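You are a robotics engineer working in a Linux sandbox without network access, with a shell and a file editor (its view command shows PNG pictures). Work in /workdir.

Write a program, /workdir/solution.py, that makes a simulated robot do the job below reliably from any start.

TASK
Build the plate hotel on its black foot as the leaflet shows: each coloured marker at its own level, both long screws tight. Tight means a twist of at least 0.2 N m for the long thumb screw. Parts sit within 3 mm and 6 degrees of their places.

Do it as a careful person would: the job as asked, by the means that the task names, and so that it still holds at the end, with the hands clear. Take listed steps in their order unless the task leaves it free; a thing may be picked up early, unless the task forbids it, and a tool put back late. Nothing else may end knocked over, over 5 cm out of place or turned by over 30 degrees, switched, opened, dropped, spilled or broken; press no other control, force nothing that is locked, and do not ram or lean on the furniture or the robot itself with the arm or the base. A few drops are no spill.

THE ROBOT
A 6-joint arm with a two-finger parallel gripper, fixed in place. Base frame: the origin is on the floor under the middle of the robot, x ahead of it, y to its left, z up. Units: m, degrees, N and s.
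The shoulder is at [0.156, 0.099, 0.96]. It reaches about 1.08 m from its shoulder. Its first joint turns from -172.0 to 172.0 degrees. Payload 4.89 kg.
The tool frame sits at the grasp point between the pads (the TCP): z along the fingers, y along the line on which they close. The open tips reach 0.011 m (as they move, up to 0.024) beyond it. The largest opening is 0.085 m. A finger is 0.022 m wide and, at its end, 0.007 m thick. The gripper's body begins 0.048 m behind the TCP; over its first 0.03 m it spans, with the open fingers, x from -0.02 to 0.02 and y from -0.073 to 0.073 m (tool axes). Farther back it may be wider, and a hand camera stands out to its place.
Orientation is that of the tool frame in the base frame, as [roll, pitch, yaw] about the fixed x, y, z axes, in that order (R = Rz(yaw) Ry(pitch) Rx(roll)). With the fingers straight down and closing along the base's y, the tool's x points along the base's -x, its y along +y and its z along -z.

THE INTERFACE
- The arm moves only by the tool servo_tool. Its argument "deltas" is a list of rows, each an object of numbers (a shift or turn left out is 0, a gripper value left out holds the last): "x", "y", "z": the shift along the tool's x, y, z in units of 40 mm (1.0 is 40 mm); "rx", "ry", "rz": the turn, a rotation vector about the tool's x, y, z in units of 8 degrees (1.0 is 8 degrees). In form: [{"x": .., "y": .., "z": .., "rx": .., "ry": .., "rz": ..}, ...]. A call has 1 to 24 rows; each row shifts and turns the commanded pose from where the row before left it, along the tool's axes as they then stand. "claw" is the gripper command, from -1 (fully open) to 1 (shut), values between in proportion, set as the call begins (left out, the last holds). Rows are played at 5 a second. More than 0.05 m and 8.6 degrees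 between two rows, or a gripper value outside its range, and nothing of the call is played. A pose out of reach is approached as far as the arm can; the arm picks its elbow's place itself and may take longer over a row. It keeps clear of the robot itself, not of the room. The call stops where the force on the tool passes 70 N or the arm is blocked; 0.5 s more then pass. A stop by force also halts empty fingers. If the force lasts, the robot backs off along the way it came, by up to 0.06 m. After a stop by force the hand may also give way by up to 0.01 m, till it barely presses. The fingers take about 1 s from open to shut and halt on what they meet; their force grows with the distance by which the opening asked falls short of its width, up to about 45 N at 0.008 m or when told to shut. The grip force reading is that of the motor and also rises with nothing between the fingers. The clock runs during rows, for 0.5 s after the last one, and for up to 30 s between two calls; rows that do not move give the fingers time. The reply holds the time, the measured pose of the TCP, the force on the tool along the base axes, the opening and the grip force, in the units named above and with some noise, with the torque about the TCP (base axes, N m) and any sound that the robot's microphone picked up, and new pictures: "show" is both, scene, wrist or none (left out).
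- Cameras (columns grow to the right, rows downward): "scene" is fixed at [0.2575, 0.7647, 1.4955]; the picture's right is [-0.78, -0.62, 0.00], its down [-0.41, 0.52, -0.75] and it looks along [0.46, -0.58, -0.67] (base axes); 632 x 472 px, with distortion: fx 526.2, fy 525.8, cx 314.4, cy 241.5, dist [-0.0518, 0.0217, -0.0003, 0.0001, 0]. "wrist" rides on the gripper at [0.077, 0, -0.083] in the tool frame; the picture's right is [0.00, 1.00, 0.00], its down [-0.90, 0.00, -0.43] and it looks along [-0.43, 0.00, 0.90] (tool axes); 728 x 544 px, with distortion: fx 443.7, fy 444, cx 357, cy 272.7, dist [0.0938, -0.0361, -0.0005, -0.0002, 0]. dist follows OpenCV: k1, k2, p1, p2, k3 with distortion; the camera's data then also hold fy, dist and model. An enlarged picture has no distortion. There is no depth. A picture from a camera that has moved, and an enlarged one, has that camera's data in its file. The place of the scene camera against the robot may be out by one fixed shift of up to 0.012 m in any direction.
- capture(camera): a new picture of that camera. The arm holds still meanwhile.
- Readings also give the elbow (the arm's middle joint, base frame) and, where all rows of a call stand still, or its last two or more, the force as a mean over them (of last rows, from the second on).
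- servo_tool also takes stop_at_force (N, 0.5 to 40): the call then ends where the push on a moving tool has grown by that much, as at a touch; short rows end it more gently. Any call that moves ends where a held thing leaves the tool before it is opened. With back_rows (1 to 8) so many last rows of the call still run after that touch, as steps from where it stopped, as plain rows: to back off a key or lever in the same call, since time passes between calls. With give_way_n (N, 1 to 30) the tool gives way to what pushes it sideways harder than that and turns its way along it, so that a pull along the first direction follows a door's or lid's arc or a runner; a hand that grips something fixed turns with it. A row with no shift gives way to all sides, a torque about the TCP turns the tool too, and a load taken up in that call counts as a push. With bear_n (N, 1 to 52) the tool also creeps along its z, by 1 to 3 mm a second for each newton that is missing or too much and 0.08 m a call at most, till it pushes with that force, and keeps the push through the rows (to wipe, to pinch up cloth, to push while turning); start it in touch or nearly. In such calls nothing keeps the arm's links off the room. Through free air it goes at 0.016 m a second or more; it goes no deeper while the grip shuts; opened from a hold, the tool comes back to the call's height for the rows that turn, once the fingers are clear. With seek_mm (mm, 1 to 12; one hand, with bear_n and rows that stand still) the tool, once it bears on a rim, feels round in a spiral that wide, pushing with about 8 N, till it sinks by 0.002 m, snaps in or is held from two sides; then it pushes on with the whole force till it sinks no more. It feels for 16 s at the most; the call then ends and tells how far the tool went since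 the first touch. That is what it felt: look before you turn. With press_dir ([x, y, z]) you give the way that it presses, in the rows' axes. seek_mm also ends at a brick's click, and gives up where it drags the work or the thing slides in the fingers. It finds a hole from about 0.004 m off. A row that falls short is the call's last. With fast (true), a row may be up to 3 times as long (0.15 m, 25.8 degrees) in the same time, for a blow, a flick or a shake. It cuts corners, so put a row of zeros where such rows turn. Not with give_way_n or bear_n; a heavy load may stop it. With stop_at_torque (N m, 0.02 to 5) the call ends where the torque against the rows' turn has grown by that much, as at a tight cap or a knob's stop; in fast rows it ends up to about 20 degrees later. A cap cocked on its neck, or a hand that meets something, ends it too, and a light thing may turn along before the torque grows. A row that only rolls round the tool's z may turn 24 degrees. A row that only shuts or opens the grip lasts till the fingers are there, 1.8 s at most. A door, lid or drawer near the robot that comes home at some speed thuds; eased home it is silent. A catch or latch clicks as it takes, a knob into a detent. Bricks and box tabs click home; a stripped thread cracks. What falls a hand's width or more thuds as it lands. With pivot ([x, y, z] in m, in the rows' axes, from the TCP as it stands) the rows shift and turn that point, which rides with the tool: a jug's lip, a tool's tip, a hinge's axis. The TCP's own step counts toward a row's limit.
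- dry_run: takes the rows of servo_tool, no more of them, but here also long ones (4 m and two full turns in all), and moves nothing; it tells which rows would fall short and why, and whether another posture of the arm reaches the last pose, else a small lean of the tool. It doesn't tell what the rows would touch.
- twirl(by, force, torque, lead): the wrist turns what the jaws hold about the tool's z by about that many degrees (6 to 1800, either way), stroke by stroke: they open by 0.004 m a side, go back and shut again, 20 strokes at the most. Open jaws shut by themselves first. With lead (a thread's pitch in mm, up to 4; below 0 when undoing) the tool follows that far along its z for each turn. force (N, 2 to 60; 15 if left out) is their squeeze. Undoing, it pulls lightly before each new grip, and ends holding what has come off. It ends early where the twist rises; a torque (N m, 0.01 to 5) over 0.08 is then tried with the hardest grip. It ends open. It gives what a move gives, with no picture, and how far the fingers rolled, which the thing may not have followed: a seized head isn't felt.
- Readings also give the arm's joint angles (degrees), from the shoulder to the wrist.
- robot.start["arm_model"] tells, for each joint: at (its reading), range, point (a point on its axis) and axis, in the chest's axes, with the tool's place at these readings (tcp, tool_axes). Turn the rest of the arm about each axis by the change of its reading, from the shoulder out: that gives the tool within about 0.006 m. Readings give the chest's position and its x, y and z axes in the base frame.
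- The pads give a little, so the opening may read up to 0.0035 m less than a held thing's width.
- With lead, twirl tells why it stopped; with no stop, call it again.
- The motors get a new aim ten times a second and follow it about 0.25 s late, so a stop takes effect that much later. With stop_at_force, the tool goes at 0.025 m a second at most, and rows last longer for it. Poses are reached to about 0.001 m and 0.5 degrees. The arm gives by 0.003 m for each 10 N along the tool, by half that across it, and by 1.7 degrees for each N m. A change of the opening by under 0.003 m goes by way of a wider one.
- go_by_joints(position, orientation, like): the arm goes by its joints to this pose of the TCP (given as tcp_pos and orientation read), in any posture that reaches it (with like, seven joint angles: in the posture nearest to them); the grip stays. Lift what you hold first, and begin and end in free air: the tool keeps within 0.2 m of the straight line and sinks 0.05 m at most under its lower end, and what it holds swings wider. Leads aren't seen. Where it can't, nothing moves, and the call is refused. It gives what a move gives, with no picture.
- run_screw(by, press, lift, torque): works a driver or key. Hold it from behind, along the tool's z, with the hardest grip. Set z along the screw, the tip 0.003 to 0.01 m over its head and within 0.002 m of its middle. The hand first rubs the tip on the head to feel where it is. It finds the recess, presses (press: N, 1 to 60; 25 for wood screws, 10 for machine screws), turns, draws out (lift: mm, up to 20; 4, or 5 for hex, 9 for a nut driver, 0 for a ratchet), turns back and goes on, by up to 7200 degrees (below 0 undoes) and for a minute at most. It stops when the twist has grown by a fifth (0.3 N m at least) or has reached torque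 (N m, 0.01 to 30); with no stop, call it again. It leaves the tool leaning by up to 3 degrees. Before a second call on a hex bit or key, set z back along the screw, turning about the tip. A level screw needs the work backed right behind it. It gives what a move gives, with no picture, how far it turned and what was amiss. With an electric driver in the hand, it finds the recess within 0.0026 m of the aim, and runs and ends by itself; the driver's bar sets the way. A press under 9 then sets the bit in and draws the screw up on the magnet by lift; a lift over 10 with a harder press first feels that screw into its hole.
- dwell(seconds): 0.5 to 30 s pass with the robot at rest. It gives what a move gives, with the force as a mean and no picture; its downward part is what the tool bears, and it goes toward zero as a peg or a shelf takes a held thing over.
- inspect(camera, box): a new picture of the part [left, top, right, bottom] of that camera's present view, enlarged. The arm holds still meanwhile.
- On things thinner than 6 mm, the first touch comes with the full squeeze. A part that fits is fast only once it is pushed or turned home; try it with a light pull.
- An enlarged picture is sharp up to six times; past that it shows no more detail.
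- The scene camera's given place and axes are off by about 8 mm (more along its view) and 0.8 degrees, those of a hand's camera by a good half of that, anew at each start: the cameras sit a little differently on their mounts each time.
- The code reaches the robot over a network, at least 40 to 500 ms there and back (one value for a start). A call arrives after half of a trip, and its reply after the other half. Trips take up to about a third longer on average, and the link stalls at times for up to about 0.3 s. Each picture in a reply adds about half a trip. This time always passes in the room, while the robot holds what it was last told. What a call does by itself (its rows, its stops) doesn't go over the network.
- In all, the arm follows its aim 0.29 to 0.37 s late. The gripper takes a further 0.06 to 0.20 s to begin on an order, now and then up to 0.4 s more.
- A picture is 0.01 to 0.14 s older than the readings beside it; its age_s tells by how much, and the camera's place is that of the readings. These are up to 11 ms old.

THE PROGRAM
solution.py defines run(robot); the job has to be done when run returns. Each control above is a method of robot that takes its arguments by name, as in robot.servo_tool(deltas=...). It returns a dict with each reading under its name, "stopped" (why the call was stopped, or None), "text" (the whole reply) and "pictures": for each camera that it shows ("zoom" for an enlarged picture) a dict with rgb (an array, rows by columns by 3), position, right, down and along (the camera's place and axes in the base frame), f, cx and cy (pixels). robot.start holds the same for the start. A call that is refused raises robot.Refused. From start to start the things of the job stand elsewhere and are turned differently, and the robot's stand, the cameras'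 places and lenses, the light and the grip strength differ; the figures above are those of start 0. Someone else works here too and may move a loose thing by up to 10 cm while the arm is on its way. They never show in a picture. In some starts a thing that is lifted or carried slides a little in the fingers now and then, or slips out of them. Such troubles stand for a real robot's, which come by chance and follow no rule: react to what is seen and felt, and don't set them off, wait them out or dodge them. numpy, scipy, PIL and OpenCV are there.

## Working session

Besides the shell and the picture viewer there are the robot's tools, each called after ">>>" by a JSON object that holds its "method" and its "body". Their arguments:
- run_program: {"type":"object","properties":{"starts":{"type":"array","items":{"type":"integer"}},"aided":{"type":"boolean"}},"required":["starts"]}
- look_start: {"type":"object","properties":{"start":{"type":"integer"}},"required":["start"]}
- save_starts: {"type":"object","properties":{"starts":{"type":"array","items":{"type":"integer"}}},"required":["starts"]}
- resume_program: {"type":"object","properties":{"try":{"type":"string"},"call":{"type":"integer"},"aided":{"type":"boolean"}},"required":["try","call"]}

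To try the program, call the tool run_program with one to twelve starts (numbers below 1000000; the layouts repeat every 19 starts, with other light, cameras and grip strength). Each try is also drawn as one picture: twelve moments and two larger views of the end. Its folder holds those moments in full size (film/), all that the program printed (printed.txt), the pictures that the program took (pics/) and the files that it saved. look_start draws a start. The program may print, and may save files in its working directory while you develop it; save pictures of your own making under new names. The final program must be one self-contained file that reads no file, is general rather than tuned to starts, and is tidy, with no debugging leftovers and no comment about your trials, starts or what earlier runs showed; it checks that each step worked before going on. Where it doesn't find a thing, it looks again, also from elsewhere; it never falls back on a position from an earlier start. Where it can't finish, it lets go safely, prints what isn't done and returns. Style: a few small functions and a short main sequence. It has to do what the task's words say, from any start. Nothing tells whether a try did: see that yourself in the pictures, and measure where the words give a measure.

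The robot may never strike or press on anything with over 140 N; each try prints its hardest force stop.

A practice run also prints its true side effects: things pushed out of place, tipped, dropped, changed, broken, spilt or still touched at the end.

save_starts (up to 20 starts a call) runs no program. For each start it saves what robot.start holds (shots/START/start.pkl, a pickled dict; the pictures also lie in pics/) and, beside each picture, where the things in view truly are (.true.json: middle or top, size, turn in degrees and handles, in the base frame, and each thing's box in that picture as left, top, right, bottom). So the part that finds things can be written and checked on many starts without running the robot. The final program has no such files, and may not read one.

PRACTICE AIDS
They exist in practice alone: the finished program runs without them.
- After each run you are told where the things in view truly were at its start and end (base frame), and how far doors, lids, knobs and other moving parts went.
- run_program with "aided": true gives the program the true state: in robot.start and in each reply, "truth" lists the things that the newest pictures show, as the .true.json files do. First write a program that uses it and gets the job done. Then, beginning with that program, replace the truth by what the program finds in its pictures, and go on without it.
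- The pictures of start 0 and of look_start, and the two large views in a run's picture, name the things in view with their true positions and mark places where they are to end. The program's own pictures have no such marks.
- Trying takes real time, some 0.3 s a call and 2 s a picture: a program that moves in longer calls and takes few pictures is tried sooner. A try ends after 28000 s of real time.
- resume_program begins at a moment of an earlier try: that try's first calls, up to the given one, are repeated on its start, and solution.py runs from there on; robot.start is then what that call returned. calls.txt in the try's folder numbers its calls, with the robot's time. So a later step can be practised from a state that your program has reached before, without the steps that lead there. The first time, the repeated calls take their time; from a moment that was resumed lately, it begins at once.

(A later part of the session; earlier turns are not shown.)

```bash
cd /workdir && cat src/3_vision.py src/4_cell.py
```

```text
# ---------------------------------------------------------------- seeing

class View:
    """A picture of the hand camera. All views share the camera's mount, which calibration refines."""

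    mount = pose(77, 0, -83, ry=-25.5) @ pose(rz=90)

    def __init__(self, picture, tool, opening):
        self.tool, self.tones = tool, {}
        lens = np.array([[picture["f"], 0, picture["cx"]], [0, picture["fy"], picture["cy"]], [0, 0, 1]])
        self.lens = lens * (1.05, 1.05, 1)
        rgb = cv2.undistort(picture["rgb"], lens, np.array(picture["dist"]), None, self.lens).astype(np.float32) + 1
        grey = rgb.mean(2, keepdims=True)
        self.rgb = rgb / np.median((rgb / grey).reshape(-1, 3), 0) / np.median(grey)
        fingers = self.draw([moved(tool, body) for body in hand(round(opening)).bodies[:6]])
        self.clear = cv2.erode(1 - fingers, np.ones((15, 15)), borderValue=0)

    @property
    def eye(self):
        return (self.tool @ self.mount)[:3, 3]

    def project(self, points):
        rays = moved(inv(self.tool @ self.mount), points) @ self.lens.T
        return np.clip(rays[..., :2] / np.maximum(rays[..., 2:], 1), -3000, 3000)

    def ray(self, pixel):
        direction = (self.tool @ self.mount)[:3, :3] @ inv(self.lens) @ np.r_[pixel, 1]
        return direction / norm(direction)

    def centre(self, height, pixel=(364, 250)):
        """The point at a height that a pixel shows."""
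        ray = self.ray(pixel)
        return self.eye + ray * (height - self.eye[2]) / ray[2]

    def draw(self, bodies):
        return paint([self.project(body) for body in bodies], self.rgb.shape[:2])

    def shows(self, points):
        return sample(self.clear, self.project(points), 0) > 0

    def tone(self, name):
        """How white, how dark or how much of a hue each pixel is."""
        if name not in self.tones:
            red, green, blue = self.rgb.transpose(2, 0, 1)
            if name in HUES:
                chroma = (red - green) / 2 ** 0.5 + 1j * (red + green - 2 * blue) / 6 ** 0.5
                chroma = chroma * np.exp(-1j * np.radians(HUES[name]))
                image = np.maximum(chroma.real - 2 * abs(chroma.imag), 0)
            else:
                image = np.log(red + green + blue + 1.2) * (1 if name == "white" else -1)
            self.tones[name] = cv2.GaussianBlur(image.astype(np.float32), (0, 0), 0.7)
        return self.tones[name]


def paint(polygons, size):
    mask = np.zeros(size, np.uint8)
    for corners in polygons:
        cv2.fillConvexPoly(mask, cv2.convexHull(np.round(corners * 16).astype(np.int32)), 1, shift=4)
    return mask


def sample(image, pixels, order=1):
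    return map_coordinates(image, [pixels[..., 1], pixels[..., 0]], order=order)


def outline(shape, where, view, hiding=()):
    """Points of a shape's visible outline, and for each the way in the picture in which its tone fades."""
    cover = view.draw([moved(where, body) for body in shape.seen])
    free = view.clear & (1 - view.draw(hiding))
    points, normals = [], []
    for bodies, sign, outer in ((shape.seen, 1, True), (shape.spots, -1, False), (shape.pits, 1, False)):
        for body in bodies:
            pixels = view.project(moved(where, body))
            first = cv2.convexHull(pixels.astype(np.float32), returnPoints=False).ravel()
            second = np.roll(first, -1)
            sides = pixels[second] - pixels[first]
            lengths = norm(sides, axis=1) + 1e-9
            run = np.r_[0, np.cumsum(lengths)]
            steps = np.interp(np.arange(1, run[-1], np.clip(run[-1] / 40, 2, 6)), run, np.arange(len(run)))
            side = steps.astype(int)
            along = body[first[side]] + (steps - side)[:, None] * (body[second[side]] - body[first[side]])
            outward = sign * sides[side][:, ::-1] * (1, -1) / lengths[side, None]
            pixels = view.project(moved(where, along))
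            keep = sample(free, pixels, 0) > 0
            if outer:
                keep &= sample(cover, pixels + 2.5 * outward, 0) == 0
            points.append(along[keep])
            normals.append(outward[keep])
    return np.vstack(points), np.vstack(normals)


def edge_offsets(image, pixels, normals, reach):
    """How far along each normal the nearest clear fall of the image lies, and whether there is one."""
    steps = np.arange(-reach - 1, reach + 1.01, 0.25)
    profile = sample(image, pixels[:, None] + steps[:, None] * normals[:, None])
    fall = profile[:, :-6] - profile[:, 6:]
    peak = (fall[:, 1:-1] >= fall[:, :-2]) & (fall[:, 1:-1] >= fall[:, 2:]) & (fall[:, 1:-1] > 0.022)
    merit = peak * np.sqrt(np.abs(fall[:, 1:-1])) / (1 + (steps[4:-4] / reach) ** 2)
    return steps[4:-4][merit.argmax(1)], peak.any(1)


def fit(shape, guess, views, freedom, reach=8, axes=None, calibrate=False, hiding=()):
    """Moves a shape until its outline lies on the edges in the views, looking up to reach pixels away.

    The freedom is the expected error along and about the axes (the base's, at the shape's middle,
    if left out). Returns the pose and the share of the outline that agrees with the pictures.
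    """
    axes = pose(*moved(guess, shape.middle)) if axes is None else axes
    spread = np.r_[freedom, np.array([6, 6, 6, 0.5, 0.5, 0.5]) * calibrate] + 1e-4
    nudges = [nudge(step) for step in np.eye(6) * 0.01]
    where, total, agreed = guess, np.zeros(12), 0
    for span in np.geomspace(reach, 1.5, 6).round(0):
        slopes, misses, found = [], [], []
        for view in views:
            points, normals = outline(shape, where, view, hiding)
            pixels = view.project(moved(where, points))
            camera = view.tool @ view.mount
            trials = [axes @ n @ inv(axes) @ where for n in nudges]
            trials += [camera @ inv(n) @ inv(camera) @ where for n in nudges]
            slopes.append(np.stack([((view.project(moved(t, points)) - pixels) * normals).sum(1) for t in trials], 1))
            miss, seen = edge_offsets(view.tone(shape.tone), pixels, normals, span)
            misses.append(miss)
            found.append(seen)
        slopes, misses, found = 100 * np.vstack(slopes), np.concatenate(misses), np.concatenate(found)
        if found.sum() < 12:
            return guess, 0.0
        step = np.zeros(12)
        for scale in np.geomspace(span, span / 4, 5):
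            weighted = slopes.T * found / (1 + ((misses - slopes @ step) / scale) ** 2) / 4
            step = np.linalg.solve(weighted @ slopes + np.diag(spread ** -2), weighted @ misses - total / spread ** 2)
        where, total = axes @ nudge(step[:6]) @ inv(axes) @ where, total + step
        if calibrate:
            View.mount = View.mount @ nudge(step[6:])
        agreed = np.mean(found & (abs(misses - slopes @ step) < 1.2))
    return where, agreed


def contours(image, floor):
    """The blurred directions of an image's edges, much alike for weak and strong ones."""
    slope = np.dstack(np.gradient(image))
    return cv2.GaussianBlur((slope / (norm(slope, axis=2, keepdims=True) + floor)).astype(np.float32), (0, 0), 1.2)


def matches(shape, view, centre, radius):
    """Likely poses of a shape that stands upright near a point, best first, as (score, pose)."""
    cell, level = 2.5, centre[2] + np.vstack(shape.seen)[:, 2].mean()
    half = int(norm(np.ptp(shape.corners, axis=0)) / 2 / cell) + 8
    line = np.arange(-half - int(radius / cell), half + int(radius / cell) + 1) * cell
    grid = np.stack(np.meshgrid(centre[0] + line, centre[1] + line, level), -1)[:, :, 0]
    pixels = view.project(grid)
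    edges = contours(sample(view.tone(shape.tone), pixels), 0.03)
    edges *= cv2.erode(sample(view.clear, pixels, 0), np.ones((5, 5)))[..., None]
    turns = [pose(*centre, rz=turn) @ pose(*-shape.middle[:2]) for turn in range(0, 360, 5)]
    scores = []
    for where in turns:
        flat = [view.eye + (body - view.eye) * (level - view.eye[2]) / (body[:, 2:] - view.eye[2])
                for body in (moved(where, body) for body in [*shape.seen, *shape.spots])]
        flat = [(body[:, :2] - centre[:2]) / cell + half for body in flat]
        size = (2 * half + 1,) * 2
        mask = paint(flat[:len(shape.seen)], size) > paint(flat[len(shape.seen):], size)
        template = contours(mask.astype(np.float32), 0.03)
        scores.append(cv2.matchTemplate(edges, template, cv2.TM_CCORR) / (template ** 2).sum())
    best, turn = np.max(scores, 0), np.argmax(scores, 0)
    peaks = np.argwhere((best == cv2.dilate(best, np.ones((9, 9)))) & (best > 0.2))
    hits = [(best[v, u], pose(line[half + u], line[half + v]) @ turns[turn[v, u]]) for v, u in peaks]
    return sorted(hits, key=lambda hit: -hit[0])


# ---------------------------------------------------------------- moving among the things

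class Thing:
    def __init__(self, shape, where):
        self.shape, self.pose, self.placed = shape, where, False

    @property
    def middle(self):
        return moved(self.pose, self.shape.middle)

    def surface(self):
        return moved(self.pose, self.shape.surface())


class Cell:
    """The arm, what it holds and what is known of the things on the bench."""

    def __init__(self, robot):
        self.arm, self.things, self.bench = Arm(robot), [], BENCH_HEIGHT
        self.foot = self.held = self.in_hand = None

    def all(self, shape):
        return [thing for thing in self.things if thing.shape is shape]

    def cloud(self, without=None):
        others = [thing for thing in self.things if thing is not self.held and thing is not without]
        return np.vstack([np.zeros((1, 3))] + [thing.surface() for thing in others])

    def gaps(self, shape, where, cloud):
        """Distances from a shape to the points near it; just -1 if it dips into the bench."""
        corners = moved(where, shape.corners)
        if corners[:, 2].min() < self.bench + 0.8:
            return np.array([-1.0])
        near = cloud[((cloud > corners.min(0) - 25) & (cloud < corners.max(0) + 25)).all(1)]
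        return np.r_[shape.distance(moved(inv(where), near)), 25]

    def robot_gaps(self, tool, opening, cloud):
        """Distances from the hand and the arm to the points near them; just -1 for a pose out of reach."""
        if not in_reach(tool):
            return np.array([-1.0])
        balls = link_balls(tool)
        tall = cloud[cloud[:, 2] > balls[:, 2].min() - 90]
        return np.r_[self.gaps(hand(round(opening)), tool, cloud), balls[:, 2].min() - self.bench - 65,
                     cdist(balls, tall).min(initial=90) - 65]

    def room(self, tool, opening, cloud):
        """The least room round the robot and what it holds."""
        gaps = self.robot_gaps(tool, opening, cloud)
        return min(gaps.min(), self.gaps(self.held.shape, tool @ self.in_hand, cloud).min() if self.held else 25)

    def travel(self, goal, opening=None):
        """Goes to a tool pose, over as low a way as leaves room all round."""
        cloud, width = self.cloud(), max(self.arm.opening, opening or 0)
        hanging = -moved(self.arm.aim @ self.in_hand, self.held.shape.corners)[:, 2].min() + self.arm.aim[2, 3] \
            if self.held else 25
        for height in self.bench + 55 + hanging + np.arange(0, 400, 25):
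            start, end = (lifted(tool, height) for tool in (self.arm.aim, goal))
            across = sweep(start, end)
            if all(self.room(tool, width, cloud) > 16 for tool in across[:-1]):
                break
        else:
            raise Trouble("there is no free way for the arm")
        path = [self.arm.aim] + sweep(posture(self.arm.aim), start) + across + sweep(end, posture(goal))
        if not self.arm.follow(eased(path), opening=opening):
            raise Trouble("the arm was stopped on its way")

    def snap(self):
        reply = self.arm.read(self.arm.robot.servo_tool(deltas=[{}], show="wrist"))
        return View(reply["pictures"]["wrist"], self.arm.at, self.arm.opening)

    def look(self, target, distance, unlike=(), pitches=(25, 10, -5), turns=range(0, 360, 30)):
        """Pictures a point from a free place, and from another side than the views that it is to be unlike."""
        cloud, options = self.cloud(), []
        others = cloud[norm(cloud - target, axis=1) > 30] - target
        for turn, pitch in product(turns, pitches):
            tool = pose(ry=pitch, rz=turn) @ DOWN
            camera = tool @ View.mount
            sight = camera[:3, :3] @ (0, -0.1, 0.995)
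            tool[:3, 3] = target - distance * sight - camera[:3, 3]
            likeness = max([0.85] + [sight @ (target - view.eye) / norm(target - view.eye) for view in unlike])
            if in_reach(tool):
                options.append((effort(self.arm.aim, tool) + (25 - pitch) / 15 + 100 * likeness, tool, sight))
        for _, tool, sight in sorted(options, key=lambda option: option[0]):
            depth = np.clip(-others @ sight, 0, distance)
            if self.room(tool, 85, cloud) > 20 and norm(others + depth[:, None] * sight, axis=1).min() > 10:
                self.travel(tool, None if self.held else 85)
                return self.snap()
        raise Trouble("there is no place to look from")
```

```bash
cd /workdir && cat src/5_finding.py
```

```text
# ---------------------------------------------------------------- finding the things

FLAT = (8, 8, 0.3, 0.1, 0.1, 8)  # freedoms of a fit: for a thing whose height and tilt are known,
ROUGH = (10, 10, 4, 0.5, 0.5, 10)  # and for one that is seen before calibration
STOCK = {SHELF: 5, SPACER: 4, HEAD: 1, STAND: 1}


def best(results):
    """Of (pose, quality) pairs, the one that fits best."""
    return max(results, key=lambda result: result[1], default=(None, 0.0))


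def clashes(cell, shape, where):
    """Whether a shape there would take up the room of a known thing."""
    points = moved(where, shape.surface()[::7])
    return any(np.mean(t.shape.distance(moved(inv(t.pose), points)) < 3) > 0.3 for t in cell.things)


def spot(cell, shape, views, count, freedom):
    """Adds the upright things of a shape that the views show, until that many are known."""
    half_turn = pose(*shape.middle[:2], rz=180) @ pose(*-shape.middle[:2])
    hits = [(score, where, view) for view in views if len(cell.all(shape)) < count
            for score, where in matches(shape, view, view.centre(cell.bench), 400)[:14]]
    doubtful = []
    for _, where, view in sorted(hits, key=lambda hit: -hit[0]):
        if len(cell.all(shape)) < count and not clashes(cell, shape, where):
            closer = matches(shape, view, np.r_[moved(where, shape.middle)[:2], cell.bench], 15)[:1]
            where, quality = best(fit(shape, guess @ turn, [view], freedom, 6)
                                  for _, guess in closer for turn in (np.eye(4), half_turn))
            if quality > 0.72 and view.shows(moved(where, np.vstack(shape.seen))).mean() > 0.8:
                if quality < 0.88:
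                    doubtful.append((quality, where))
                elif not clashes(cell, shape, where):
                    cell.things.append(Thing(shape, where))
    for _, where in sorted(doubtful, key=lambda item: -item[0]):
        if len(cell.all(shape)) < count and not clashes(cell, shape, where):
            cell.things.append(Thing(shape, where))


def blobs(view, colour):
    """The middles and areas of the patches of a colour in a view."""
    mask = (view.tone(colour) > 0.13) & (view.clear > 0)
    _, _, stats, middles = cv2.connectedComponentsWithStats(mask.astype(np.uint8))
    return [(middle, area) for middle, area in zip(middles[1:], stats[1:, 4]) if area > 25]


def marker_places(cell, colour, views):
    """Where the views show patches of a marker's colour and size, nearest to the foot first."""
    places = []
    for view in views:
        for middle, area in blobs(view, colour):
            place = view.centre(cell.bench + 14, middle)
            size = area * (norm(place - view.eye) / view.lens[0, 0]) ** 2
            if 90 < size < 560 and all(norm(place - other) > 30 for other in places):
                places.append(place)
    return sorted(places, key=lambda place: norm(place - cell.foot.middle))


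def sockets(cell):
    """The poses of a marker in each hole of the rack."""
    return [rack.pose @ pose(x, 0, 16) for rack in cell.all(RACK) for x in range(-66, 67, 33)]


def marker_pose(cell, shape, place, views):
    """The pose and the fit of a marker that two or more views show near a place."""
    rays = {}
    for view in views:
        patches = [middle for middle, area in blobs(view, shape.tone) if area > 120 and view.shows(place[None])[0]]
        if patches:
            rays[view] = view.ray(min(patches, key=lambda middle: norm(middle - view.project(place))))
    if min((a @ b for a, b in product(rays.values(), repeat=2)), default=1) > 0.92:
        return None, 0.0
    across = {view: np.eye(3) - np.outer(ray, ray) for view, ray in rays.items()}
    middle = np.linalg.solve(sum(across.values()), sum(a @ view.eye for view, a in across.items()))
    cloud, results = cell.cloud(), []
    for lean, turn in [(0, 0), (180, 0), *product((45, 90), range(0, 360, 45))]:
        where, quality = fit(shape, pose(*middle, ry=lean, rz=turn) @ pose(z=-6), list(rays), (4, 4, 4, 25, 25, 25), 6)
        axis = where[:3, 2]
        lean, turn = np.degrees([np.arccos(np.clip(axis[2], -1, 1)), np.arctan2(axis[1], axis[0])])
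        lean = lean if 12 < lean < 168 else 180 * round(lean / 180)
        where = pose(*moved(where, (0, 0, 6)), ry=lean, rz=turn) @ pose(z=-6)
        over_bench = moved(where, shape.corners)[:, 2].min() - cell.bench
        resting = abs(over_bench) < 3 or (over_bench > 0 and cell.gaps(shape, where, cloud).min() < 3)
        seated = lean == 0 and any(apart(where, socket) < 3 for socket in sockets(cell))
        results.append((where, quality - 0.3 * (not resting) + 0.2 * seated))
    return best(results)


def find_marker(cell, shape, far, close):
    """Adds a marker, taking close views of it where those at hand do not do."""
    for place in marker_places(cell, shape.tone, far + close)[:3]:
        where, quality = marker_pose(cell, shape, place, close)
        fresh = []
        while quality < 0.8 and len(fresh) < 3:
            fresh.append(cell.look(place, 220, fresh, pitches=(-5, -20, 10)))
            where, quality = best([(where, quality), marker_pose(cell, shape, place, fresh)])
        close += fresh
        if quality > 0.6:
            cell.things.append(Thing(shape, where))
            return


def find_foot(cell):
    """Finds the foot, and with it the fixed things before and behind it."""
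    views = []
    for x, y in ((720, -40), (650, 200), (650, -280), (800, -40), (550, -40)):
        views.append(cell.look(np.array([x, y, cell.bench]), 620, views[3:]))
        spot(cell, FOOT, views[-1:], 1, ROUGH)
        if cell.all(FOOT):
            cell.foot = cell.all(FOOT)[0]
            cell.things.append(Thing(LEAFLET, cell.foot.pose))
            return views
    raise Trouble("the foot was not found")


def overview(cell, shift=0, pitches=(25, 10, -5)):
    """Pictures of the whole bench from high up."""
    places = [moved(cell.foot.pose, (x + shift, 0, 0)) for x in (470, 170, -130, -420)]
    places.sort(key=lambda place: place[1], reverse=cell.arm.at[1, 3] > cell.foot.pose[1, 3])
    return [cell.look(place, 620, pitches=pitches) for place in places]


def calibrate(cell, far):
    """Fits the camera's mount and the foot to views from all round; returns the close ones."""
    close = [cell.look(moved(cell.foot.pose, (0, -20, 16)), 290, turns=(turn, turn - 15, turn + 15), pitches=pitches)
             for turn, pitches in ((-90, (0, 15)), (0, (-15, 0)), (90, (0, 15)), (140, (25, 10)))]
    views = close + [view for view in far if view.shows(cell.foot.middle[None])[0]]
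    where, quality = fit(FOOT, cell.foot.pose, views, (10, 10, 5, 0, 0, 3), 24, calibrate=True)
    where, quality = fit(FOOT, pose(*where[:3, 3], rz=heading(where)), views, (1, 1, 1, 0, 0, 1), 3, calibrate=True)
    if quality < 0.7:
        raise Trouble("the views of the foot do not agree")
    cell.foot.pose, cell.bench = where, where[2, 3]
    rack, quality = fit(RACK, where @ pose(y=-122), close, FLAT)
    cell.things = [cell.foot, Thing(LEAFLET, where)] + [Thing(RACK, rack)] * bool(quality > 0.5) + cell.all(STAND) + cell.all(SCREW)
    return close


def find_screws(cell, views):
    """Finds the stand and notes the screws in it."""
    cell.things = [thing for thing in cell.things if thing.placed or thing.shape not in (STAND, SCREW)]
    spot(cell, STAND, views, 1, ROUGH)
    for stand, x in product(cell.all(STAND), (-30, 30)):
        cell.things.append(Thing(SCREW, stand.pose @ pose(x, 0, 185)))


def survey(cell, far=None, close=None):
    """Finds all loose things anew; looks from other places while any is missing."""
    far, close = far or overview(cell), close or []
    cell.things = [thing for thing in cell.things if thing.placed or thing.shape in (FOOT, LEAFLET, RACK)]
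    for shift, pitches in ((0, None), (130, (-5, 10)), (-100, (40, 25))):
        views = overview(cell, shift, pitches) if pitches else far
        for shape, count in STOCK.items():
            spot(cell, shape, views, count, FLAT)
        if not any(not screw.placed for screw in cell.all(SCREW)):
            cell.things += [Thing(SCREW, stand.pose @ pose(x, 0, 185)) for stand in cell.all(STAND) for x in (-30, 30)]
        for shape in MARKERS:
            if not cell.all(shape):
                find_marker(cell, shape, views, close)
        if all(len(cell.all(shape)) == count for shape, count in [*STOCK.items(), *product(MARKERS, [1])]):
            return
```

```bash
cd /workdir && cat src/6_handling.py src/7_job.py devtail.py build.sh pr.sh lib.py
```

```text
# ---------------------------------------------------------------- taking and placing

HOVER = 45


def crowding(cell, tool, opening, cloud):
    """A cost for how near the robot comes to things on its way down to a tool pose."""
    cost = 0
    for height in (0, 20, HOVER):
        gaps = cell.robot_gaps(raised(tool, height), opening, cloud)
        if gaps.min() < 0.8:
            return np.inf
        cost = max(cost, np.exp(-gaps / 2).sum())
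    return cost


def can_take(cell, shape, where, choices, cloud):
    return any(crowding(cell, where @ spin @ grasp.pose, grasp.opening, cloud) < 25
               for grasp in choices if grasp.opening - grasp.width > 8 for spin in shape.spins)


def release_height(cell, goal, grasp):
    """How far short of a goal the hand must let go, so that the fingertips touch nothing."""
    seat = goal[2, 3] if goal[2, 2] > 0.9 else cell.bench
    return max(0, seat + 1.2 - moved(goal @ grasp.pose, hand(grasp.width).bodies[0])[:, 2].min())


def plan(cell, thing, choices, goals):
    """The best free way to bring a thing to one of the goals, as (its pose, grasp, goal), or None."""
    here, there, known = cell.cloud(), cell.cloud(thing), {}
    least, way = 60, None
    for grasp, spin in product(sorted(choices, key=lambda grasp: grasp.cost), thing.shape.spins):
        start = thing.pose @ spin @ grasp.pose
        cost = grasp.cost + effort(cell.arm.aim, start) / 4
        cost += crowding(cell, start, grasp.opening, here) if cost < least else 0
        for goal in goals if cost < least else ():
            short = release_height(cell, goal, grasp)
            end = raised(goal, short) @ grasp.pose
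            total = cost + short / 2 + effort(start, end) / 4
            if total < least and short < 6:
                key = (grasp.opening, *end.round(2).ravel())
                if key not in known:
                    known[key] = crowding(cell, end, grasp.opening, there)
                if total + known[key] < least:
                    least, way = total + known[key], (thing.pose @ spin, grasp, goal)
    return way


def confirm(cell, thing, freedom=FLAT, axes=None):
    """Refines a thing's pose with a picture from where the hand is."""
    view = cell.snap()
    where, quality = best(fit(thing.shape, thing.pose, [view], freedom, reach, axes) for reach in (8, 24))
    print("   confirm", thing.shape.name, offset(thing.pose, where), round(quality, 2))  # DEV
    if quality < 0.5 or apart(where, thing.pose) > 10:
        raise Trouble(f"the {thing.shape.name} is not where it was")
    thing.pose = where


def pick(cell, thing, grasp):
    arm = cell.arm
    cell.travel(raised(thing.pose @ grasp.pose, HOVER), grasp.opening)
    if thing.shape is SCREW:
        confirm(cell, thing, (0.5, 0.5, 0.5, 2, 2, 0), thing.pose @ pose(z=-158))
    else:
        confirm(cell, thing)
    tool = thing.pose @ grasp.pose
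    arm.settle(raised(tool, 28))
    arm.follow([tool], 5, stop_at_force=5)
    if apart(arm.at, tool) < 2.5:
        arm.grip(0)
        print("   gripped", offset(tool, arm.at), arm.opening)  # DEV
        if abs(arm.opening - grasp.width) < 2.5:
            cell.held, cell.in_hand = thing, inv(grasp.pose)
            out = thing.pose @ pose(z=55) @ grasp.pose if thing.shape is SCREW else raised(tool, 25)
            if not arm.follow([out], 5, stop_at_force=15):
                raise Trouble(f"the {thing.shape.name} did not come up")
            return
        arm.grip(grasp.opening)
    arm.follow([raised(tool, HOVER)], 10)
    raise Trouble(f"the fingers did not get round the {thing.shape.name}")


def check_hold(cell, grasp):
    """Measures how the held thing lies in the fingers."""
    view, shape = cell.snap(), cell.held.shape
    if abs(cell.arm.opening - grasp.width) > 3:
        raise Trouble(f"the {shape.name} has left the fingers")
    pads, where, quality = view.tool @ pose(z=15), None, 0
    for x, z in ((0, 0), (0, 4), (-4, 2), (4, 2), (0, 8)):
        if quality < 0.75:
            guess = view.tool @ pose(x, 0, z) @ cell.in_hand
            where, quality = best([(where, quality), fit(shape, guess, [view], (4, 0.6, 3, 1, 5, 1), 12, pads)])
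    print("   hold", offset(pads, where @ inv(cell.in_hand) @ pose(z=15)), round(quality, 2))  # DEV
    if quality > 0.5:
        cell.in_hand = inv(view.tool) @ where


def release(cell, grasp):
    cell.arm.grip(grasp.opening)
    cell.held = None
    cell.arm.follow([raised(cell.arm.aim, HOVER)], 12)


def put(cell, grasp, goal):
    """Lowers the held thing onto its goal until it is felt to sit, and lets go."""
    arm, thing = cell.arm, cell.held
    above = 25 if thing.shape is SHELF else 14
    short = release_height(cell, goal, grasp)
    cell.travel(raised(goal, above + 6) @ inv(cell.in_hand))
    for shift in ((0, 0), (0, 0), (1.5, 0), (-1.5, 0), (0, 1.5), (0, -1.5)):
        check_hold(cell, grasp)
        tool = pose(*shift) @ goal @ inv(cell.in_hand)
        arm.settle(raised(tool, above))
        arm.follow([raised(tool, short if short else -3)], 3, stop_at_force=8)
        print("   put", thing.shape.name, (arm.at @ inv(tool) @ goal)[:3, 3] - goal[:3, 3], round(short, 1))  # DEV
        if arm.at[2, 3] - tool[2, 3] < short + 2.5:
            thing.pose = goal
            release(cell, grasp)
            return confirm(cell, thing)
        arm.follow([raised(tool, above + 6)], 8)
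    raise Trouble(f"the {thing.shape.name} would not go down")


def carry(cell, thing, choices, goals):
    """Brings a thing to one of the goals. False if there is no free way."""
    way = plan(cell, thing, choices, goals)
    if way:
        thing.pose, grasp, goal = way
        print(f"t={LOG.log[-1].get('t')} carry", thing.shape.name, p6(thing.pose), "to", p6(goal), "cost", round(grasp.cost, 1), posture(thing.pose @ grasp.pose)[3:])  # DEV
        pick(cell, thing, grasp)
        (insert if thing.shape is SCREW else put)(cell, grasp, goal)
    return bool(way)


# ---------------------------------------------------------------- making awkward things ready

def seat(cell, level, upper=False):
    """The pose of a level's shelf, or of the block on it."""
    return cell.foot.pose @ pose(z=16 + 36 * level + 14 * upper)


def tower(cell):
    """Points on the finished tower."""
    return np.vstack([moved(seat(cell, level, shape is SPACER), shape.surface()[::2])
                      for level in range(5) for shape in (SHELF, SPACER)])


def free_places(cell, thing, stance, choices, cloud):
    """Poses on the bench near a thing, in that stance and clear of all else, from which it could be taken."""
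    shape = thing.shape
    spots = [cell.foot.pose @ pose(x, y) for x, y in product(range(-400, 521, 40), range(-160, 161, 40))]
    for spot_, turn in product(sorted(spots, key=lambda s: apart(s, thing.pose)), range(0, 360, 45)):
        where = spot_ @ pose(rz=turn) @ stance
        if cell.gaps(shape, raised(where, 1), cloud).min() > 18 and can_take(cell, shape, where, choices, cloud):
            yield where


def make_ready(cell, thing):
    """Moves a thing that the finished tower, its stance or its distance would keep from being taken."""
    shape, ghost = thing.shape, tower(cell)
    for _ in range(3):
        cloud = np.vstack([cell.cloud(thing), ghost])
        if can_take(cell, shape, thing.pose, shape.grasps, cloud) and (shape not in MARKERS or thing.pose[2, 2] > 0.7):
            return
        choices = shape.grasps + shape.makeshift
        if shape in MARKERS:
            holes = [hole @ spin for hole in sockets(cell) for spin in shape.spins
                     if all(apart(hole, other.pose) > 18 for other in cell.things if other.shape in MARKERS)]
            if carry(cell, thing, choices, holes):
                return
            slanting = [grasp for grasp in shape.makeshift if grasp.pose[2, 2] < -0.6]
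            lying = islice(free_places(cell, thing, pose(z=7.5, ry=90), slanting, cell.cloud(thing)), 40)
            goals = [where @ pose(rz=spin) for where in lying for spin in (0, 180)]
        else:
            goals = list(islice(free_places(cell, thing, np.eye(4), shape.grasps[:2], cloud), 40))
        if not carry(cell, thing, choices, goals):
            return


# ---------------------------------------------------------------- the screws

TIP = Shape("tip", [rod(0, 0, (-180, 2.5), (-120, 2.5))], "not teal")


def insert(cell, grasp, goal):
    """Lowers the held screw through the stack onto its thread, and lets go."""
    arm, screw = cell.arm, cell.held
    middle = seat(cell, 4, True) @ pose(0, 2, 14)
    cell.travel(pose(*(middle - goal)[:3, 3]) @ raised(goal, 192) @ inv(cell.in_hand))
    cell.snap()
    tool = goal @ inv(cell.in_hand)
    arm.follow([raised(tool, 190)], 10)
    arm.settle(raised(tool, 185))
    cell.snap()
    arm.follow([raised(tool, 0)], 5, stop_at_force=4)
    print("   inserted", arm.at[:3, 3] - tool[:3, 3])  # DEV
    cell.snap()
    screw.pose = arm.at @ cell.in_hand
    release(cell, grasp)


def tighten(cell, screw):
    arm = cell.arm
    tool = pose(*moved(screw.pose, (0, 0, 8 + tip_reach(26)))) @ DOWN
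    cell.travel(raised(tool, HOVER), 40)
    confirm(cell, screw, (2, 2, 0.5, 0, 0, 0))
    tool = pose(*moved(screw.pose, (0, 0, 8 + tip_reach(26)))) @ DOWN
    arm.settle(raised(tool, 25))
    arm.follow([tool], 5, stop_at_force=5)
    for _ in range(4):
        reply = arm.read(arm.robot.twirl(by=1800, lead=0.8, torque=0.35))
        print(reply["text"])
    arm.aim = arm.at
    arm.follow([raised(arm.at, HOVER)], 12)


# ---------------------------------------------------------------- the job

def let_go(cell):
    """Frees the hand after a trouble: what is still held goes back to where it was taken from."""
    arm = cell.arm
    if cell.held and arm.opening > 3:
        tool = cell.held.pose @ inv(cell.in_hand)
        try:
            cell.travel(raised(tool, 55))
        except Trouble:
            tool = raised(arm.at, cell.bench - arm.at[2, 3])
        arm.follow([tool], 5, stop_at_force=6)
        arm.grip(arm.opening + 12)
        arm.follow([raised(arm.at, HOVER)], 12)
    cell.held = None


def install(cell, shape, goal):
    """Brings a thing of a shape to its place in the hotel; after a trouble, looks round and tries again."""
    for _ in range(6):
        try:
            for thing in [t for t in cell.things if t.shape.grasps and not t.placed and t.shape is not SCREW]:
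                make_ready(cell, thing)
            loose = [thing for thing in cell.all(shape) if not thing.placed]
            for thing in sorted(loose, key=lambda thing: apart(thing.pose, goal)):
                if carry(cell, thing, shape.grasps, [goal @ spin for spin in shape.spins]):
                    thing.placed = True
                    return thing
            raise Trouble(f"no {shape.name} was found that can be taken")
        except Trouble as trouble:
            print(f"Looking again: {trouble}.")
            let_go(cell)
            survey(cell)
    raise Trouble(f"a {shape.name} could not be put in its place")


def get_bearings(cell):
    far = find_foot(cell) + overview(cell)
    find_screws(cell, far)
    survey(cell, far[-4:], calibrate(cell, far))


def run(robot):
    cell = Cell(robot)
    get_bearings(cell)
    for t in cell.things: print("  ", t.shape.name, p6(t.pose))  # DEV
    for level, marker in enumerate(MARKERS):
        shelf = install(cell, SHELF, seat(cell, level))
        install(cell, marker, shelf.pose @ pose(-36, -37, 14))
        head = install(cell, SPACER if level < 4 else HEAD, seat(cell, level, upper=True))
    for x in (-27, 27):
        tighten(cell, install(cell, SCREW, head.pose @ pose(x, 7, 14)))


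# ======== development logging (not part of the final program)
import pickle as _pickle, time as _time, traceback as _tb
np.set_printoptions(precision=1, suppress=True, linewidth=170)
def p6(T): return np.r_[T[:3,3],Rotation.from_matrix(T[:3,:3]).as_euler('xyz',degrees=True)]
class _Logged:
    def __init__(s, robot):
        s._r, s.start, s.Refused, s.log, s.notes = robot, robot.start, robot.Refused, [], []
    def __getattr__(s, name):
        def call(**kw):
            r = getattr(s._r, name)(**kw)
            e = {k: v for k, v in r.items() if k != 'pictures'}
            e['pics'] = {c: {k: v for k, v in p.items() if k != 'rgb'} for c, p in (r.get('pictures') or {}).items()}
            e.update(call=name, kw=kw, mount=View.mount.copy()); s.log.append(e)
            if r.get('stopped'): print(f'   [{len(s.log)}] t={r.get("t")} stopped:', r['stopped'], r.get('ft_force'))
            return r
        return call
_run = run
def run(robot):
    global LOG
    LOG = _Logged(robot); t0 = _time.time()
    try: _run(LOG)
    except Exception: print(_tb.format_exc())
    finally:
        _pickle.dump(LOG.log, open('log.pkl', 'wb')); print('calls', len(LOG.log), 'sim', LOG.log[-1].get('t'), 'real', round(_time.time() - t0), 'cpu', round(_time.process_time()), 'from', round(t0%10000))
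#!/bin/bash
cd /workdir; cat src/[0-9]_*.py $1 devtail.py > solution.py; python3 -c "import ast;ast.parse(open('/workdir/solution.py').read())"
#!/bin/bash
grep -v -E '^(t:|tcp_pos|orientation|ft_force|mean force|wrist_torque|opening|finger_force|joint angles|elbow|chest|strokes)' /workdir/runs/$1/printed.txt | grep -v 'changed by as much as was asked' | cut -c1-170 | sed 's/  */ /g'
import glob,pickle,json,sys,time
exec(''.join(open(f).read() for f in sorted(glob.glob('/workdir/src/[0-9]_*.py'))))
np.set_printoptions(precision=1,suppress=True,linewidth=170)
def p6(T): return np.r_[T[:3,3],Rotation.from_matrix(T[:3,:3]).as_euler('xyz',degrees=True)]
def tool_of(r): return pose(*1000*np.array(r['tcp_pos']),*r['orientation'])
def show(view,items,k=1):
    im=np.clip(view.rgb[:,:,::-1]*130,0,255).astype(np.uint8).copy()
    im[view.clear==0]//=2
    im=cv2.resize(im,None,fx=k,fy=k,interpolation=cv2.INTER_CUBIC)
    for shape,T,*txt in items:
        P,N=outline(shape,T,view); uv=view.project(moved(T,P))
        if not len(P): continue
        m,f=edge_offsets(view.tone(shape.tone),uv,N,2)
        for p,ok in zip((uv+.5)*k-.5,f&(abs(m)<1.2)): cv2.circle(im,tuple(p.round().astype(int).tolist()),k//2,(0,255,0) if ok else (0,0,255),-1)
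        if txt: cv2.putText(im,str(txt[0]),tuple((uv.mean(0)*k).astype(int).tolist()),0,0.45,(0,255,255),1)
    return im
def tile(ims,cols,name='/workdir/v/m.png'):
    h,w=max(i.shape[0] for i in ims),max(i.shape[1] for i in ims)
    ims=[cv2.copyMakeBorder(i,0,h-i.shape[0],0,w-i.shape[1],cv2.BORDER_CONSTANT) for i in ims]
    ims+=[ims[0]*0]*(-len(ims)%cols)
    cv2.imwrite(name,np.vstack([np.hstack(ims[i:i+cols]) for i in range(0,len(ims),cols)]))
MOUNT0=View.mount.copy()
def load(run):
    run=glob.glob(f'/workdir/runs/{run}')[0]
    log=pickle.load(open(run+'/log.pkl','rb')); files=sorted(glob.glob(run+'/pics/*_wrist.png'))[1:]
    es=[(i+1,e) for i,e in enumerate(log) if 'wrist' in e['pics']]
    assert len(es)==len(files),(len(es),len(files))
    View.mount=log[-1]['mount']
    def mk(i):
        n,e=es[i]; v=View(dict(e['pics']['wrist'],rgb=cv2.imread(files[i])[:,:,::-1]),tool_of(e),1000*e['opening']); v.n=n; v.e=e; return v
    return log,es,mk
def truth(s):
    return json.load(open(f'/workdir/shots/{s%19}/pics/000_scene.true.json'))['things']
class FakeRobot:
    start=dict(tcp_pos=[.5,0,1.15],orientation=[180,0,180],opening=.085)
```

```bash
cd /workdir && ./pr.sh 015_start5 | tail -n +21 | head -170; ls runs/015_start5
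```

```text
 purple marker [588.7 -27.4 750.6 0. 0. -41.2]
t=82.2 carry spacer [891.9 133.4 740.8 0. 0. -28. ] to [929.5 160.5 740.8 -0. 0. -89.9] cost 0.0 [ 0. 0. 152.]
 confirm spacer [ 0.5 0. -0.2 -0. -0. -0.3] 0.73
 gripped [ 1. 0.6 -0.8 0.4 0.4 0.1] 44.1
 [30] t=103.9 stopped: stopped in row 5: the held thing left the tool; the commanded pose is now the measured one [0.4, -0.5, 0.6]
Looking again: the spacer did not come up.
t=167.0 carry spacer [922.5 303.5 740.8 0. -0. 112.7] to [889.3 280.4 740.8 0. -0. 90.1] cost 8.0 [-29. 8.1 14.3]
 confirm spacer [-0.2 0.8 -0.6 0. 0. 0.1] 0.91
 gripped [-0.2 0. -0.7 0.1 -0. -0.3] 8.1
 hold [ 0.1 -0.2 1.4 1.1 -0.4 0.1] 0.87
 put spacer [ 1.2 1.1 -0.9] 0
 confirm spacer [ 1.1 -0.4 -0.7 0. 0. -0.2] 0.9
t=197.6 carry green marker [728. -61.5 750.5 0. 0. 36.7] to [648.3 65.9 756.9 -0. -0. 90.1] cost 2.0 [-10.2 17.3 59. ]
 confirm green marker [ 0.3 -0.4 -0. -0. -0. -0.3] 0.92
 gripped [-0.4 0.7 -0.4 -0.3 0. 0.1] 14.8
 hold [ 0. -0.3 1.6 0.2 -0.7 -0. ] 0.93
 put green marker [-0. -0.2 8.5] 0
 hold [-0.5 -0.1 0.5 0. 0.4 -0. ] 1.0
 put green marker [-0.7 -0.7 8.1] 0
 hold [-0.2 0. 0.3 -0. 0.4 0. ] 1.0
 put green marker [0.6 0.4 8. ] 0
 hold [-0.2 -0. -0. -0. 0.5 0. ] 1.0
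 put green marker [-0. -0.2 8. ] 0
 hold [-0.2 -0. 0.1 -0. 0.5 0. ] 1.0
 put green marker [ 0.4 -0.6 -2.2] 0
 confirm green marker [-1.6 -0.4 -0. 0. -0. 0. ] 0.72
t=265.3 carry shelf [650.3 153.6 740.8 -0. -0. -87.3] to [769.9 0.1 756.8 -0. 0. -89.9] cost 0.0 [ 0. -0. 90.8]
 confirm shelf [-1.5 0.6 -0.3 0. -0. -0.1] 0.97
 gripped [ 0.7 -0. 0.4 0.4 -0. 0.3] 44.1
 hold [-0.8 -0.3 -0.5 -0.8 -0. -0.3] 0.89
 put shelf [ 0.5 -0.1 -0.3] 0
 confirm shelf [ 0.6 0.6 -0.3 0. -0. -0.1] 0.87
t=296.4 carry red marker [690.8 -67.9 750.1 0. 0. 7.7] to [733.4 35.5 770.5 -0. 0. 30. ] cost 2.0 [-17.4 9.9 28.8]
 confirm red marker [ 0.5 -0.4 -0. 0. -0. 0.2] 1.0
 gripped [-0.4 0.1 0. 0.1 0.1 0.3] 14.7
 hold [-0.3 -0.3 0.5 0.3 0.2 -0.1] 1.0
 put red marker [ 0.4 0.2 -1. ] 0
 confirm red marker [-1.2 -0.2 -0. -0. -0. 1.1] 0.74
t=327.4 carry spacer [ 873. -131.8 740.8 -0. -0. 171.4] to [769.9 0.1 770.8 -0. 0. -89.9] cost 0.0 [ 0. -0. 10.]
 confirm spacer [-0.4 0.2 -0.4 -0. -0. -0.2] 0.82
 gripped [ 0.3 -0.6 -0.4 0. -0. 0.3] 44.2
 [140] t=345.3 stopped: stopped in row 2: the held thing left the tool; the commanded pose is now the measured one [0.3, -0.1, -0.2]
Looking again: the arm was stopped on its way.
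t=411.2 carry spacer [ 873.1 -136.3 740.8 -0. -0. 173.3] to [769.9 0.1 770.8 -0. 0. -89.9] cost 0.0 [ 0. 0. 12.2]
 confirm spacer [ 0.2 0.1 -0.4 -0. -0. -0.3] 0.89
 gripped [-0.3 0.3 0.4 0. -0. 0.3] 43.9
 hold [-0.1 -0.3 -0. -0.3 -0.3 -0.3] 0.79
 put spacer [ 0.5 0.2 -0.6] 0
 confirm spacer [ 0.1 0.3 -0.5 -0. -0. -0.3] 0.64
t=445.1 carry shelf [ 640.7 -160.5 740.8 0. -0. -89.9] to [769.9 0.1 792.8 -0. 0. -89.9] cost 0.0 [ -0. -0. 118.4]
 confirm shelf [-0.8 -0.4 -0.4 0. -0. -0.1] 0.91
 gripped [ 0. -0. 0.3 0.2 0.2 0.3] 44.0
 hold [-0.3 -0.3 6.3 -1.2 0.9 -0.1] 0.9
 put shelf [ 0.5 -0.5 -0.4] 0
 confirm shelf [ 0.6 0.3 -0.2 0. -0. -0.2] 0.85
t=476.1 carry yellow marker [561.9 115.2 750.4 0. 0. 51.3] to [733.2 35.5 806.6 -0. 0. 29.9] cost 2.0 [-9.3 17.8 61.7]
 confirm yellow marker [ 0.8 0.1 -0. 0. -0. 0.1] 0.88
 gripped [ 1. 0. 0.2 0.1 -0.5 0.2] 14.9
 hold [-1.3 -0.2 0.4 0.2 -0.1 -0. ] 0.93
 put yellow marker [-0.3 -0.4 -0.7] 0
 confirm yellow marker [-1.5 -0.5 -0. 0. -0. 1.6] 0.71
t=504.6 carry spacer [894. 135.5 740.8 0. 0. -28.7] to [769.9 0.1 806.8 -0. 0. -89.9] cost 0.0 [ -0. 0. -28.8]
 confirm spacer [ 0.2 0.2 -0.4 0. 0. 0.1] 0.83
 gripped [ 0.4 -0.9 0.8 0.1 0.1 -0.3] 44.1
 hold [-0.5 -0.3 -0.2 0.2 -0.5 -0.1] 0.76
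 put spacer [ 0.1 -0.1 -0.8] 0
 confirm spacer [-0.3 0.1 -0.5 0. 0. -0.1] 0.71
t=537.4 carry shelf [648.5 297.4 740.8 -0. -0. -90.1] to [769.9 0.1 828.8 -0. 0. -89.9] cost 0.0 [ 0. -0. -105.1]
 confirm shelf [-0.5 -0.5 -0.3 0.1 0. 0.1] 0.91
 gripped [-0.4 -0.5 -0.6 0.2 -0.1 -0.4] 43.8
 hold [ 0.4 -0.3 0.7 -0.1 -0. 0.3] 0.7
 put shelf [-0.5 -0.1 -0.6] 0
 confirm shelf [-0. -0.5 -0.2 0. 0. -0. ] 0.72
t=571.3 carry green marker [648.7 63.6 756.2 0. 0. -72.3] to [732.3 36.1 842.7 0. -0. -29.9] cost 2.0 [ -5.7 -19.2 -73. ]
 confirm green marker [-0.3 -0.5 -0. 0. -0. -0.2] 0.73
 gripped [-0.3 -0.4 -0.2 0.4 -0.1 -0. ] 14.9
 hold [-0.6 -0.2 1.9 0.2 -1.2 -0. ] 0.83
 put green marker [ 0.2 -1.2 8.1] 0
 hold [-0.2 0.1 0.1 -0.1 1.4 0. ] 0.75
 put green marker [0.9 0.1 8. ] 0
 hold [-0.5 -0. 0.4 0. 0.7 -0. ] 0.86
 put green marker [ 0.6 -0.8 -2. ] 0
 confirm green marker [-1.6 0.1 -0. 0. 0. 0.8] 0.41
Looking again: the green marker is not where it was.
t=697.9 carry green marker [734.8 35.5 841.5 0. -12.4 -37.4] to [648.5 -66.1 756.9 0. 0. -89.9] cost 2.0 [-27.1 -18.4 -31.7]
 confirm green marker [-0.3 -1.1 0. -0.1 -0. -0.2] 0.65
 gripped [ 0.5 0.1 -0.3 0.1 0.5 -0.2] 14.7
 hold [ 0.4 -0.1 -2.3 0.1 3.5 -0. ] 0.86
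 put green marker [ 0.6 -0.2 9. ] 0
 hold [ 0.2 -0.1 -0.5 0.1 1.1 -0. ] 0.82
 put green marker [-0. 0.1 9.3] 0
 hold [ 0.2 -0.1 -0.4 0.1 0.9 -0. ] 0.82
 put green marker [-0.1 -0.4 9.8] 0
 hold [-0. 0. -0. -0. 0.4 -0. ] 0.79
 put green marker [-0.2 0.3 9.3] 0
 hold [-0.1 0. 0.2 -0. 0.2 0. ] 0.86
 put green marker [-0.8 -0.6 9.1] 0
 hold [-1.3 -0. 1.3 0.1 2.7 -0. ] 0.87
 put green marker [-0.9 0.4 7.9] 0
Looking again: the green marker would not go down.
t=862.9 carry green marker [735.3 35. 841.3 0. 0. 30. ] to [648.4 -33.1 756.9 -0. -0. 90.1] cost 2.0 [-14.7 13.7 42.2]
 confirm green marker [-0. 1.1 -0. -0. -0. 0.5] 0.69
 gripped [-0.3 -0.1 0.2 0.2 0.1 -0.5] 14.8
 hold [ 0. -0.1 -0.9 0.1 0.8 -0. ] 0.93
 put green marker [-0.4 0.8 -0.9] 0
 confirm green marker [-0.8 -0.2 -0. -0. -0. 1.6] 0.75
t=899.6 carry green marker [648.6 -34. 756.9 -0. -0. 91.6] to [732.3 36.1 842.7 -0. -0. 30.1] cost 2.0 [ 9.2 17.9 117.8]
 confirm green marker [ 0.3 0.2 -0. 0. -0. -0.2] 0.68
 gripped [ 0.3 -0.1 0.8 0. -0.1 -0.4] 15.0
 hold [-1.4 -0.2 0.9 0.2 -0.4 -0. ] 0.9
 put green marker [ 1.2 -0.6 -1.2] 0
 confirm green marker [-1.6 -1.1 -0. 0. -0. 1. ] 0.58
t=927.5 carry spacer [889.5 282.1 740.8 -0. 0. 89.8] to [769.9 0.1 842.8 -0. 0. -89.9] cost 0.0 [ 0. -0. 79.9]
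 confirm spacer [ 0.2 -0.3 -0.3 0. 0. 0.2] 0.8
 gripped [ 0.3 -0.2 0.7 0.1 0.2 -0.2] 44.2
 hold [-1.5 -0.1 1.2 -0.3 -1.2 0.4] 0.66
 put spacer [-0.4 -0.7 -2. ] 0
 confirm spacer [-0.7 -0.7 -0.4 0. 0. 0.6] 0.72
t=961.8 carry shelf [ 631.2 -313.2 740.8 0. 0. -79.5] to [769.9 0.1 864.8 -0. 0. -89.9] cost 0.0 [ -0. 0. -38.9]
 confirm shelf [-0.2 -0.9 -0.4 0.1 0. 0.2] 0.91
 gripped [-0.8 0.3 -0.4 -0.1 -0.3 -0.1] 44.0
 hold [ 0.5 -0.3 0.5 0.2 0.1 0.1] 0.73
 put shelf [ 0.2 0.9 -0.7] 0
 confirm shelf [-1. 0.5 -0.4 0. 0. -0.1] 0.73
t=995.8 carry blue marker [ 587.9 -79.5 749.9 0. 0. -121.6] to [ 733.3 37. 878.5 -0. 0. -149.9] cost 2.0 [ 0.7 20. -88. ]
 confirm blue marker [ 0. -0.7 -0. -0. 0. -0.8] 0.9
 gripped [-0.2 0.6 -0.9 -0.2 -0.4 0.2] 14.8
 hold [ 0.4 -0.2 0.2 0.1 -0.4 0. ] 1.0
 put blue marker [0.2 0.7 0.3] 0
 confirm blue marker [-0.4 -0.3 -0. 0. -0. -0.6] 0.88
t=1028.5 carry spacer [ 934. -312.7 740.8 0. -0. 174.3] to [769.9 0.1 878.8 -0. 0. -89.9] cost 1.5 [ -13.7 6.1 -156.7]
 confirm spacer [ 1. 0.2 -0.3 -0. 0. 0.2] 0.77
 gripped [-0.8 -0.1 0.1 -0. 0.1 0. ] 43.9
 hold [ 0.5 -0.3 0.2 0.4 -0.6 0.1] 0.6
 put spacer [ 0.2 -0.2 -0.4] 0
 confirm spacer [-0.3 0.5 -0.2 0. 0. 0.2] 0.73
t=1062.8 carry shelf [634.8 438.6 740.8 0. -0. -84.5] to [769.9 0.1 900.8 -0. 0. -89.9] cost 0.0 [ 0. -0. -111.1]
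 confirm shelf [-0.6 0.2 -0.5 0.1 0. 0.1] 0.91
 gripped [-0.4 -1.2 -0.4 0.2 -0. -0.1] 43.7
 hold [-0.6 -0.3 0.4 0.1 0.1 -0.1] 0.64
 put shelf [ 0.7 0.1 -0.6] 0
 confirm shelf [-0.2 0.6 -0.2 0. 0. -0.1] 0.64
t=1101.6 carry purple marker [ 589.1 -27.5 749.8 0. 0. -133.6] to [ 733.5 36.3 914.6 0. 0. -150. ] cost 2.0 [ -5.7 19.2 -106.9]
 confirm purple marker [ 0.8 -0.7 0. 0. 0. -0.1] 0.9
 gripped [-0.4 1.1 -1.5 -0. -0.1 0. ] 14.9
 hold [ 1.1 -0.3 0.6 0.1 -0.9 -0. ] 0.89
 put purple marker [-0. -0.2 0.3] 0
 confirm purple marker [ 0. 0.2 -0. 0. -0. -0.9] 0.92
t=1130.5 carry head block [ 695. -523. 740.8 -0. -0. -62.9] to [769.9 0.1 914.8 -0. 0. -89.9] cost 0.0 [ 0. -0. -14.]
 confirm head block [ 0.2 0.1 -0.3 0. 0. 0. ] 0.82
 gripped [ 0.1 0.4 -0.4 -0.2 0.3 0.1] 43.8
 hold [-0.5 -0.3 1.2 -0.1 -0.6 -0.1] 0.98
 put head block [ 0.4 0. -1. ] 0
 confirm head block [-0.5 0.8 -0.4 0. 0. -0.2] 0.99
t=1167.2 carry screw [882.9 410.4 925.8 -0. 0. -85.7] to [777.7 27.6 928.4 0. 0. -75.1] cost 6.0 [ 0.9 60. -89. ]
 confirm screw [ 4. -2.4 -0. 0.8 1.5 -0. ] 0.68
 gripped [-1.1 0.7 0.1 -0.1 0.1 0. ] 27.0
 inserted [-0.6 -1.2 5.4]
 confirm screw [-0.1 -0.1 0. -0. -0. 0. ] 0.67
fingers rolled: 1060.0
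 [535] t=1364.5 stopped: the twist at the wrist rose to the torque asked for [0.1, 0.1, 0.2]
fingers rolled: 742.0
stopped: the twist at the wrist rose to the torque asked for
 [536] t=1377.4 stopped: the twist at the wrist rose to the torque asked for [-0.9, 0.6, -0.1]
fingers rolled: 8.0
stopped: the twist at the wrist rose to the torque asked for
 [537] t=1444.7 stopped: the twist at the wrist rose to the torque asked for [-0.1, -0.6, 0.5]
fingers rolled: 311.0
stopped: the twist at the wrist rose to the torque asked for
t=1446.4 carry screw [909. 464.5 925.8 -0. 0. -85.7] to [777.6 -26.4 928.4 0. 0. -90.1] cost 6.0 [ -5. 59.9 -95.8]
calls.txt
film
film.png
log.pkl
pics
printed.txt
solution.py
```

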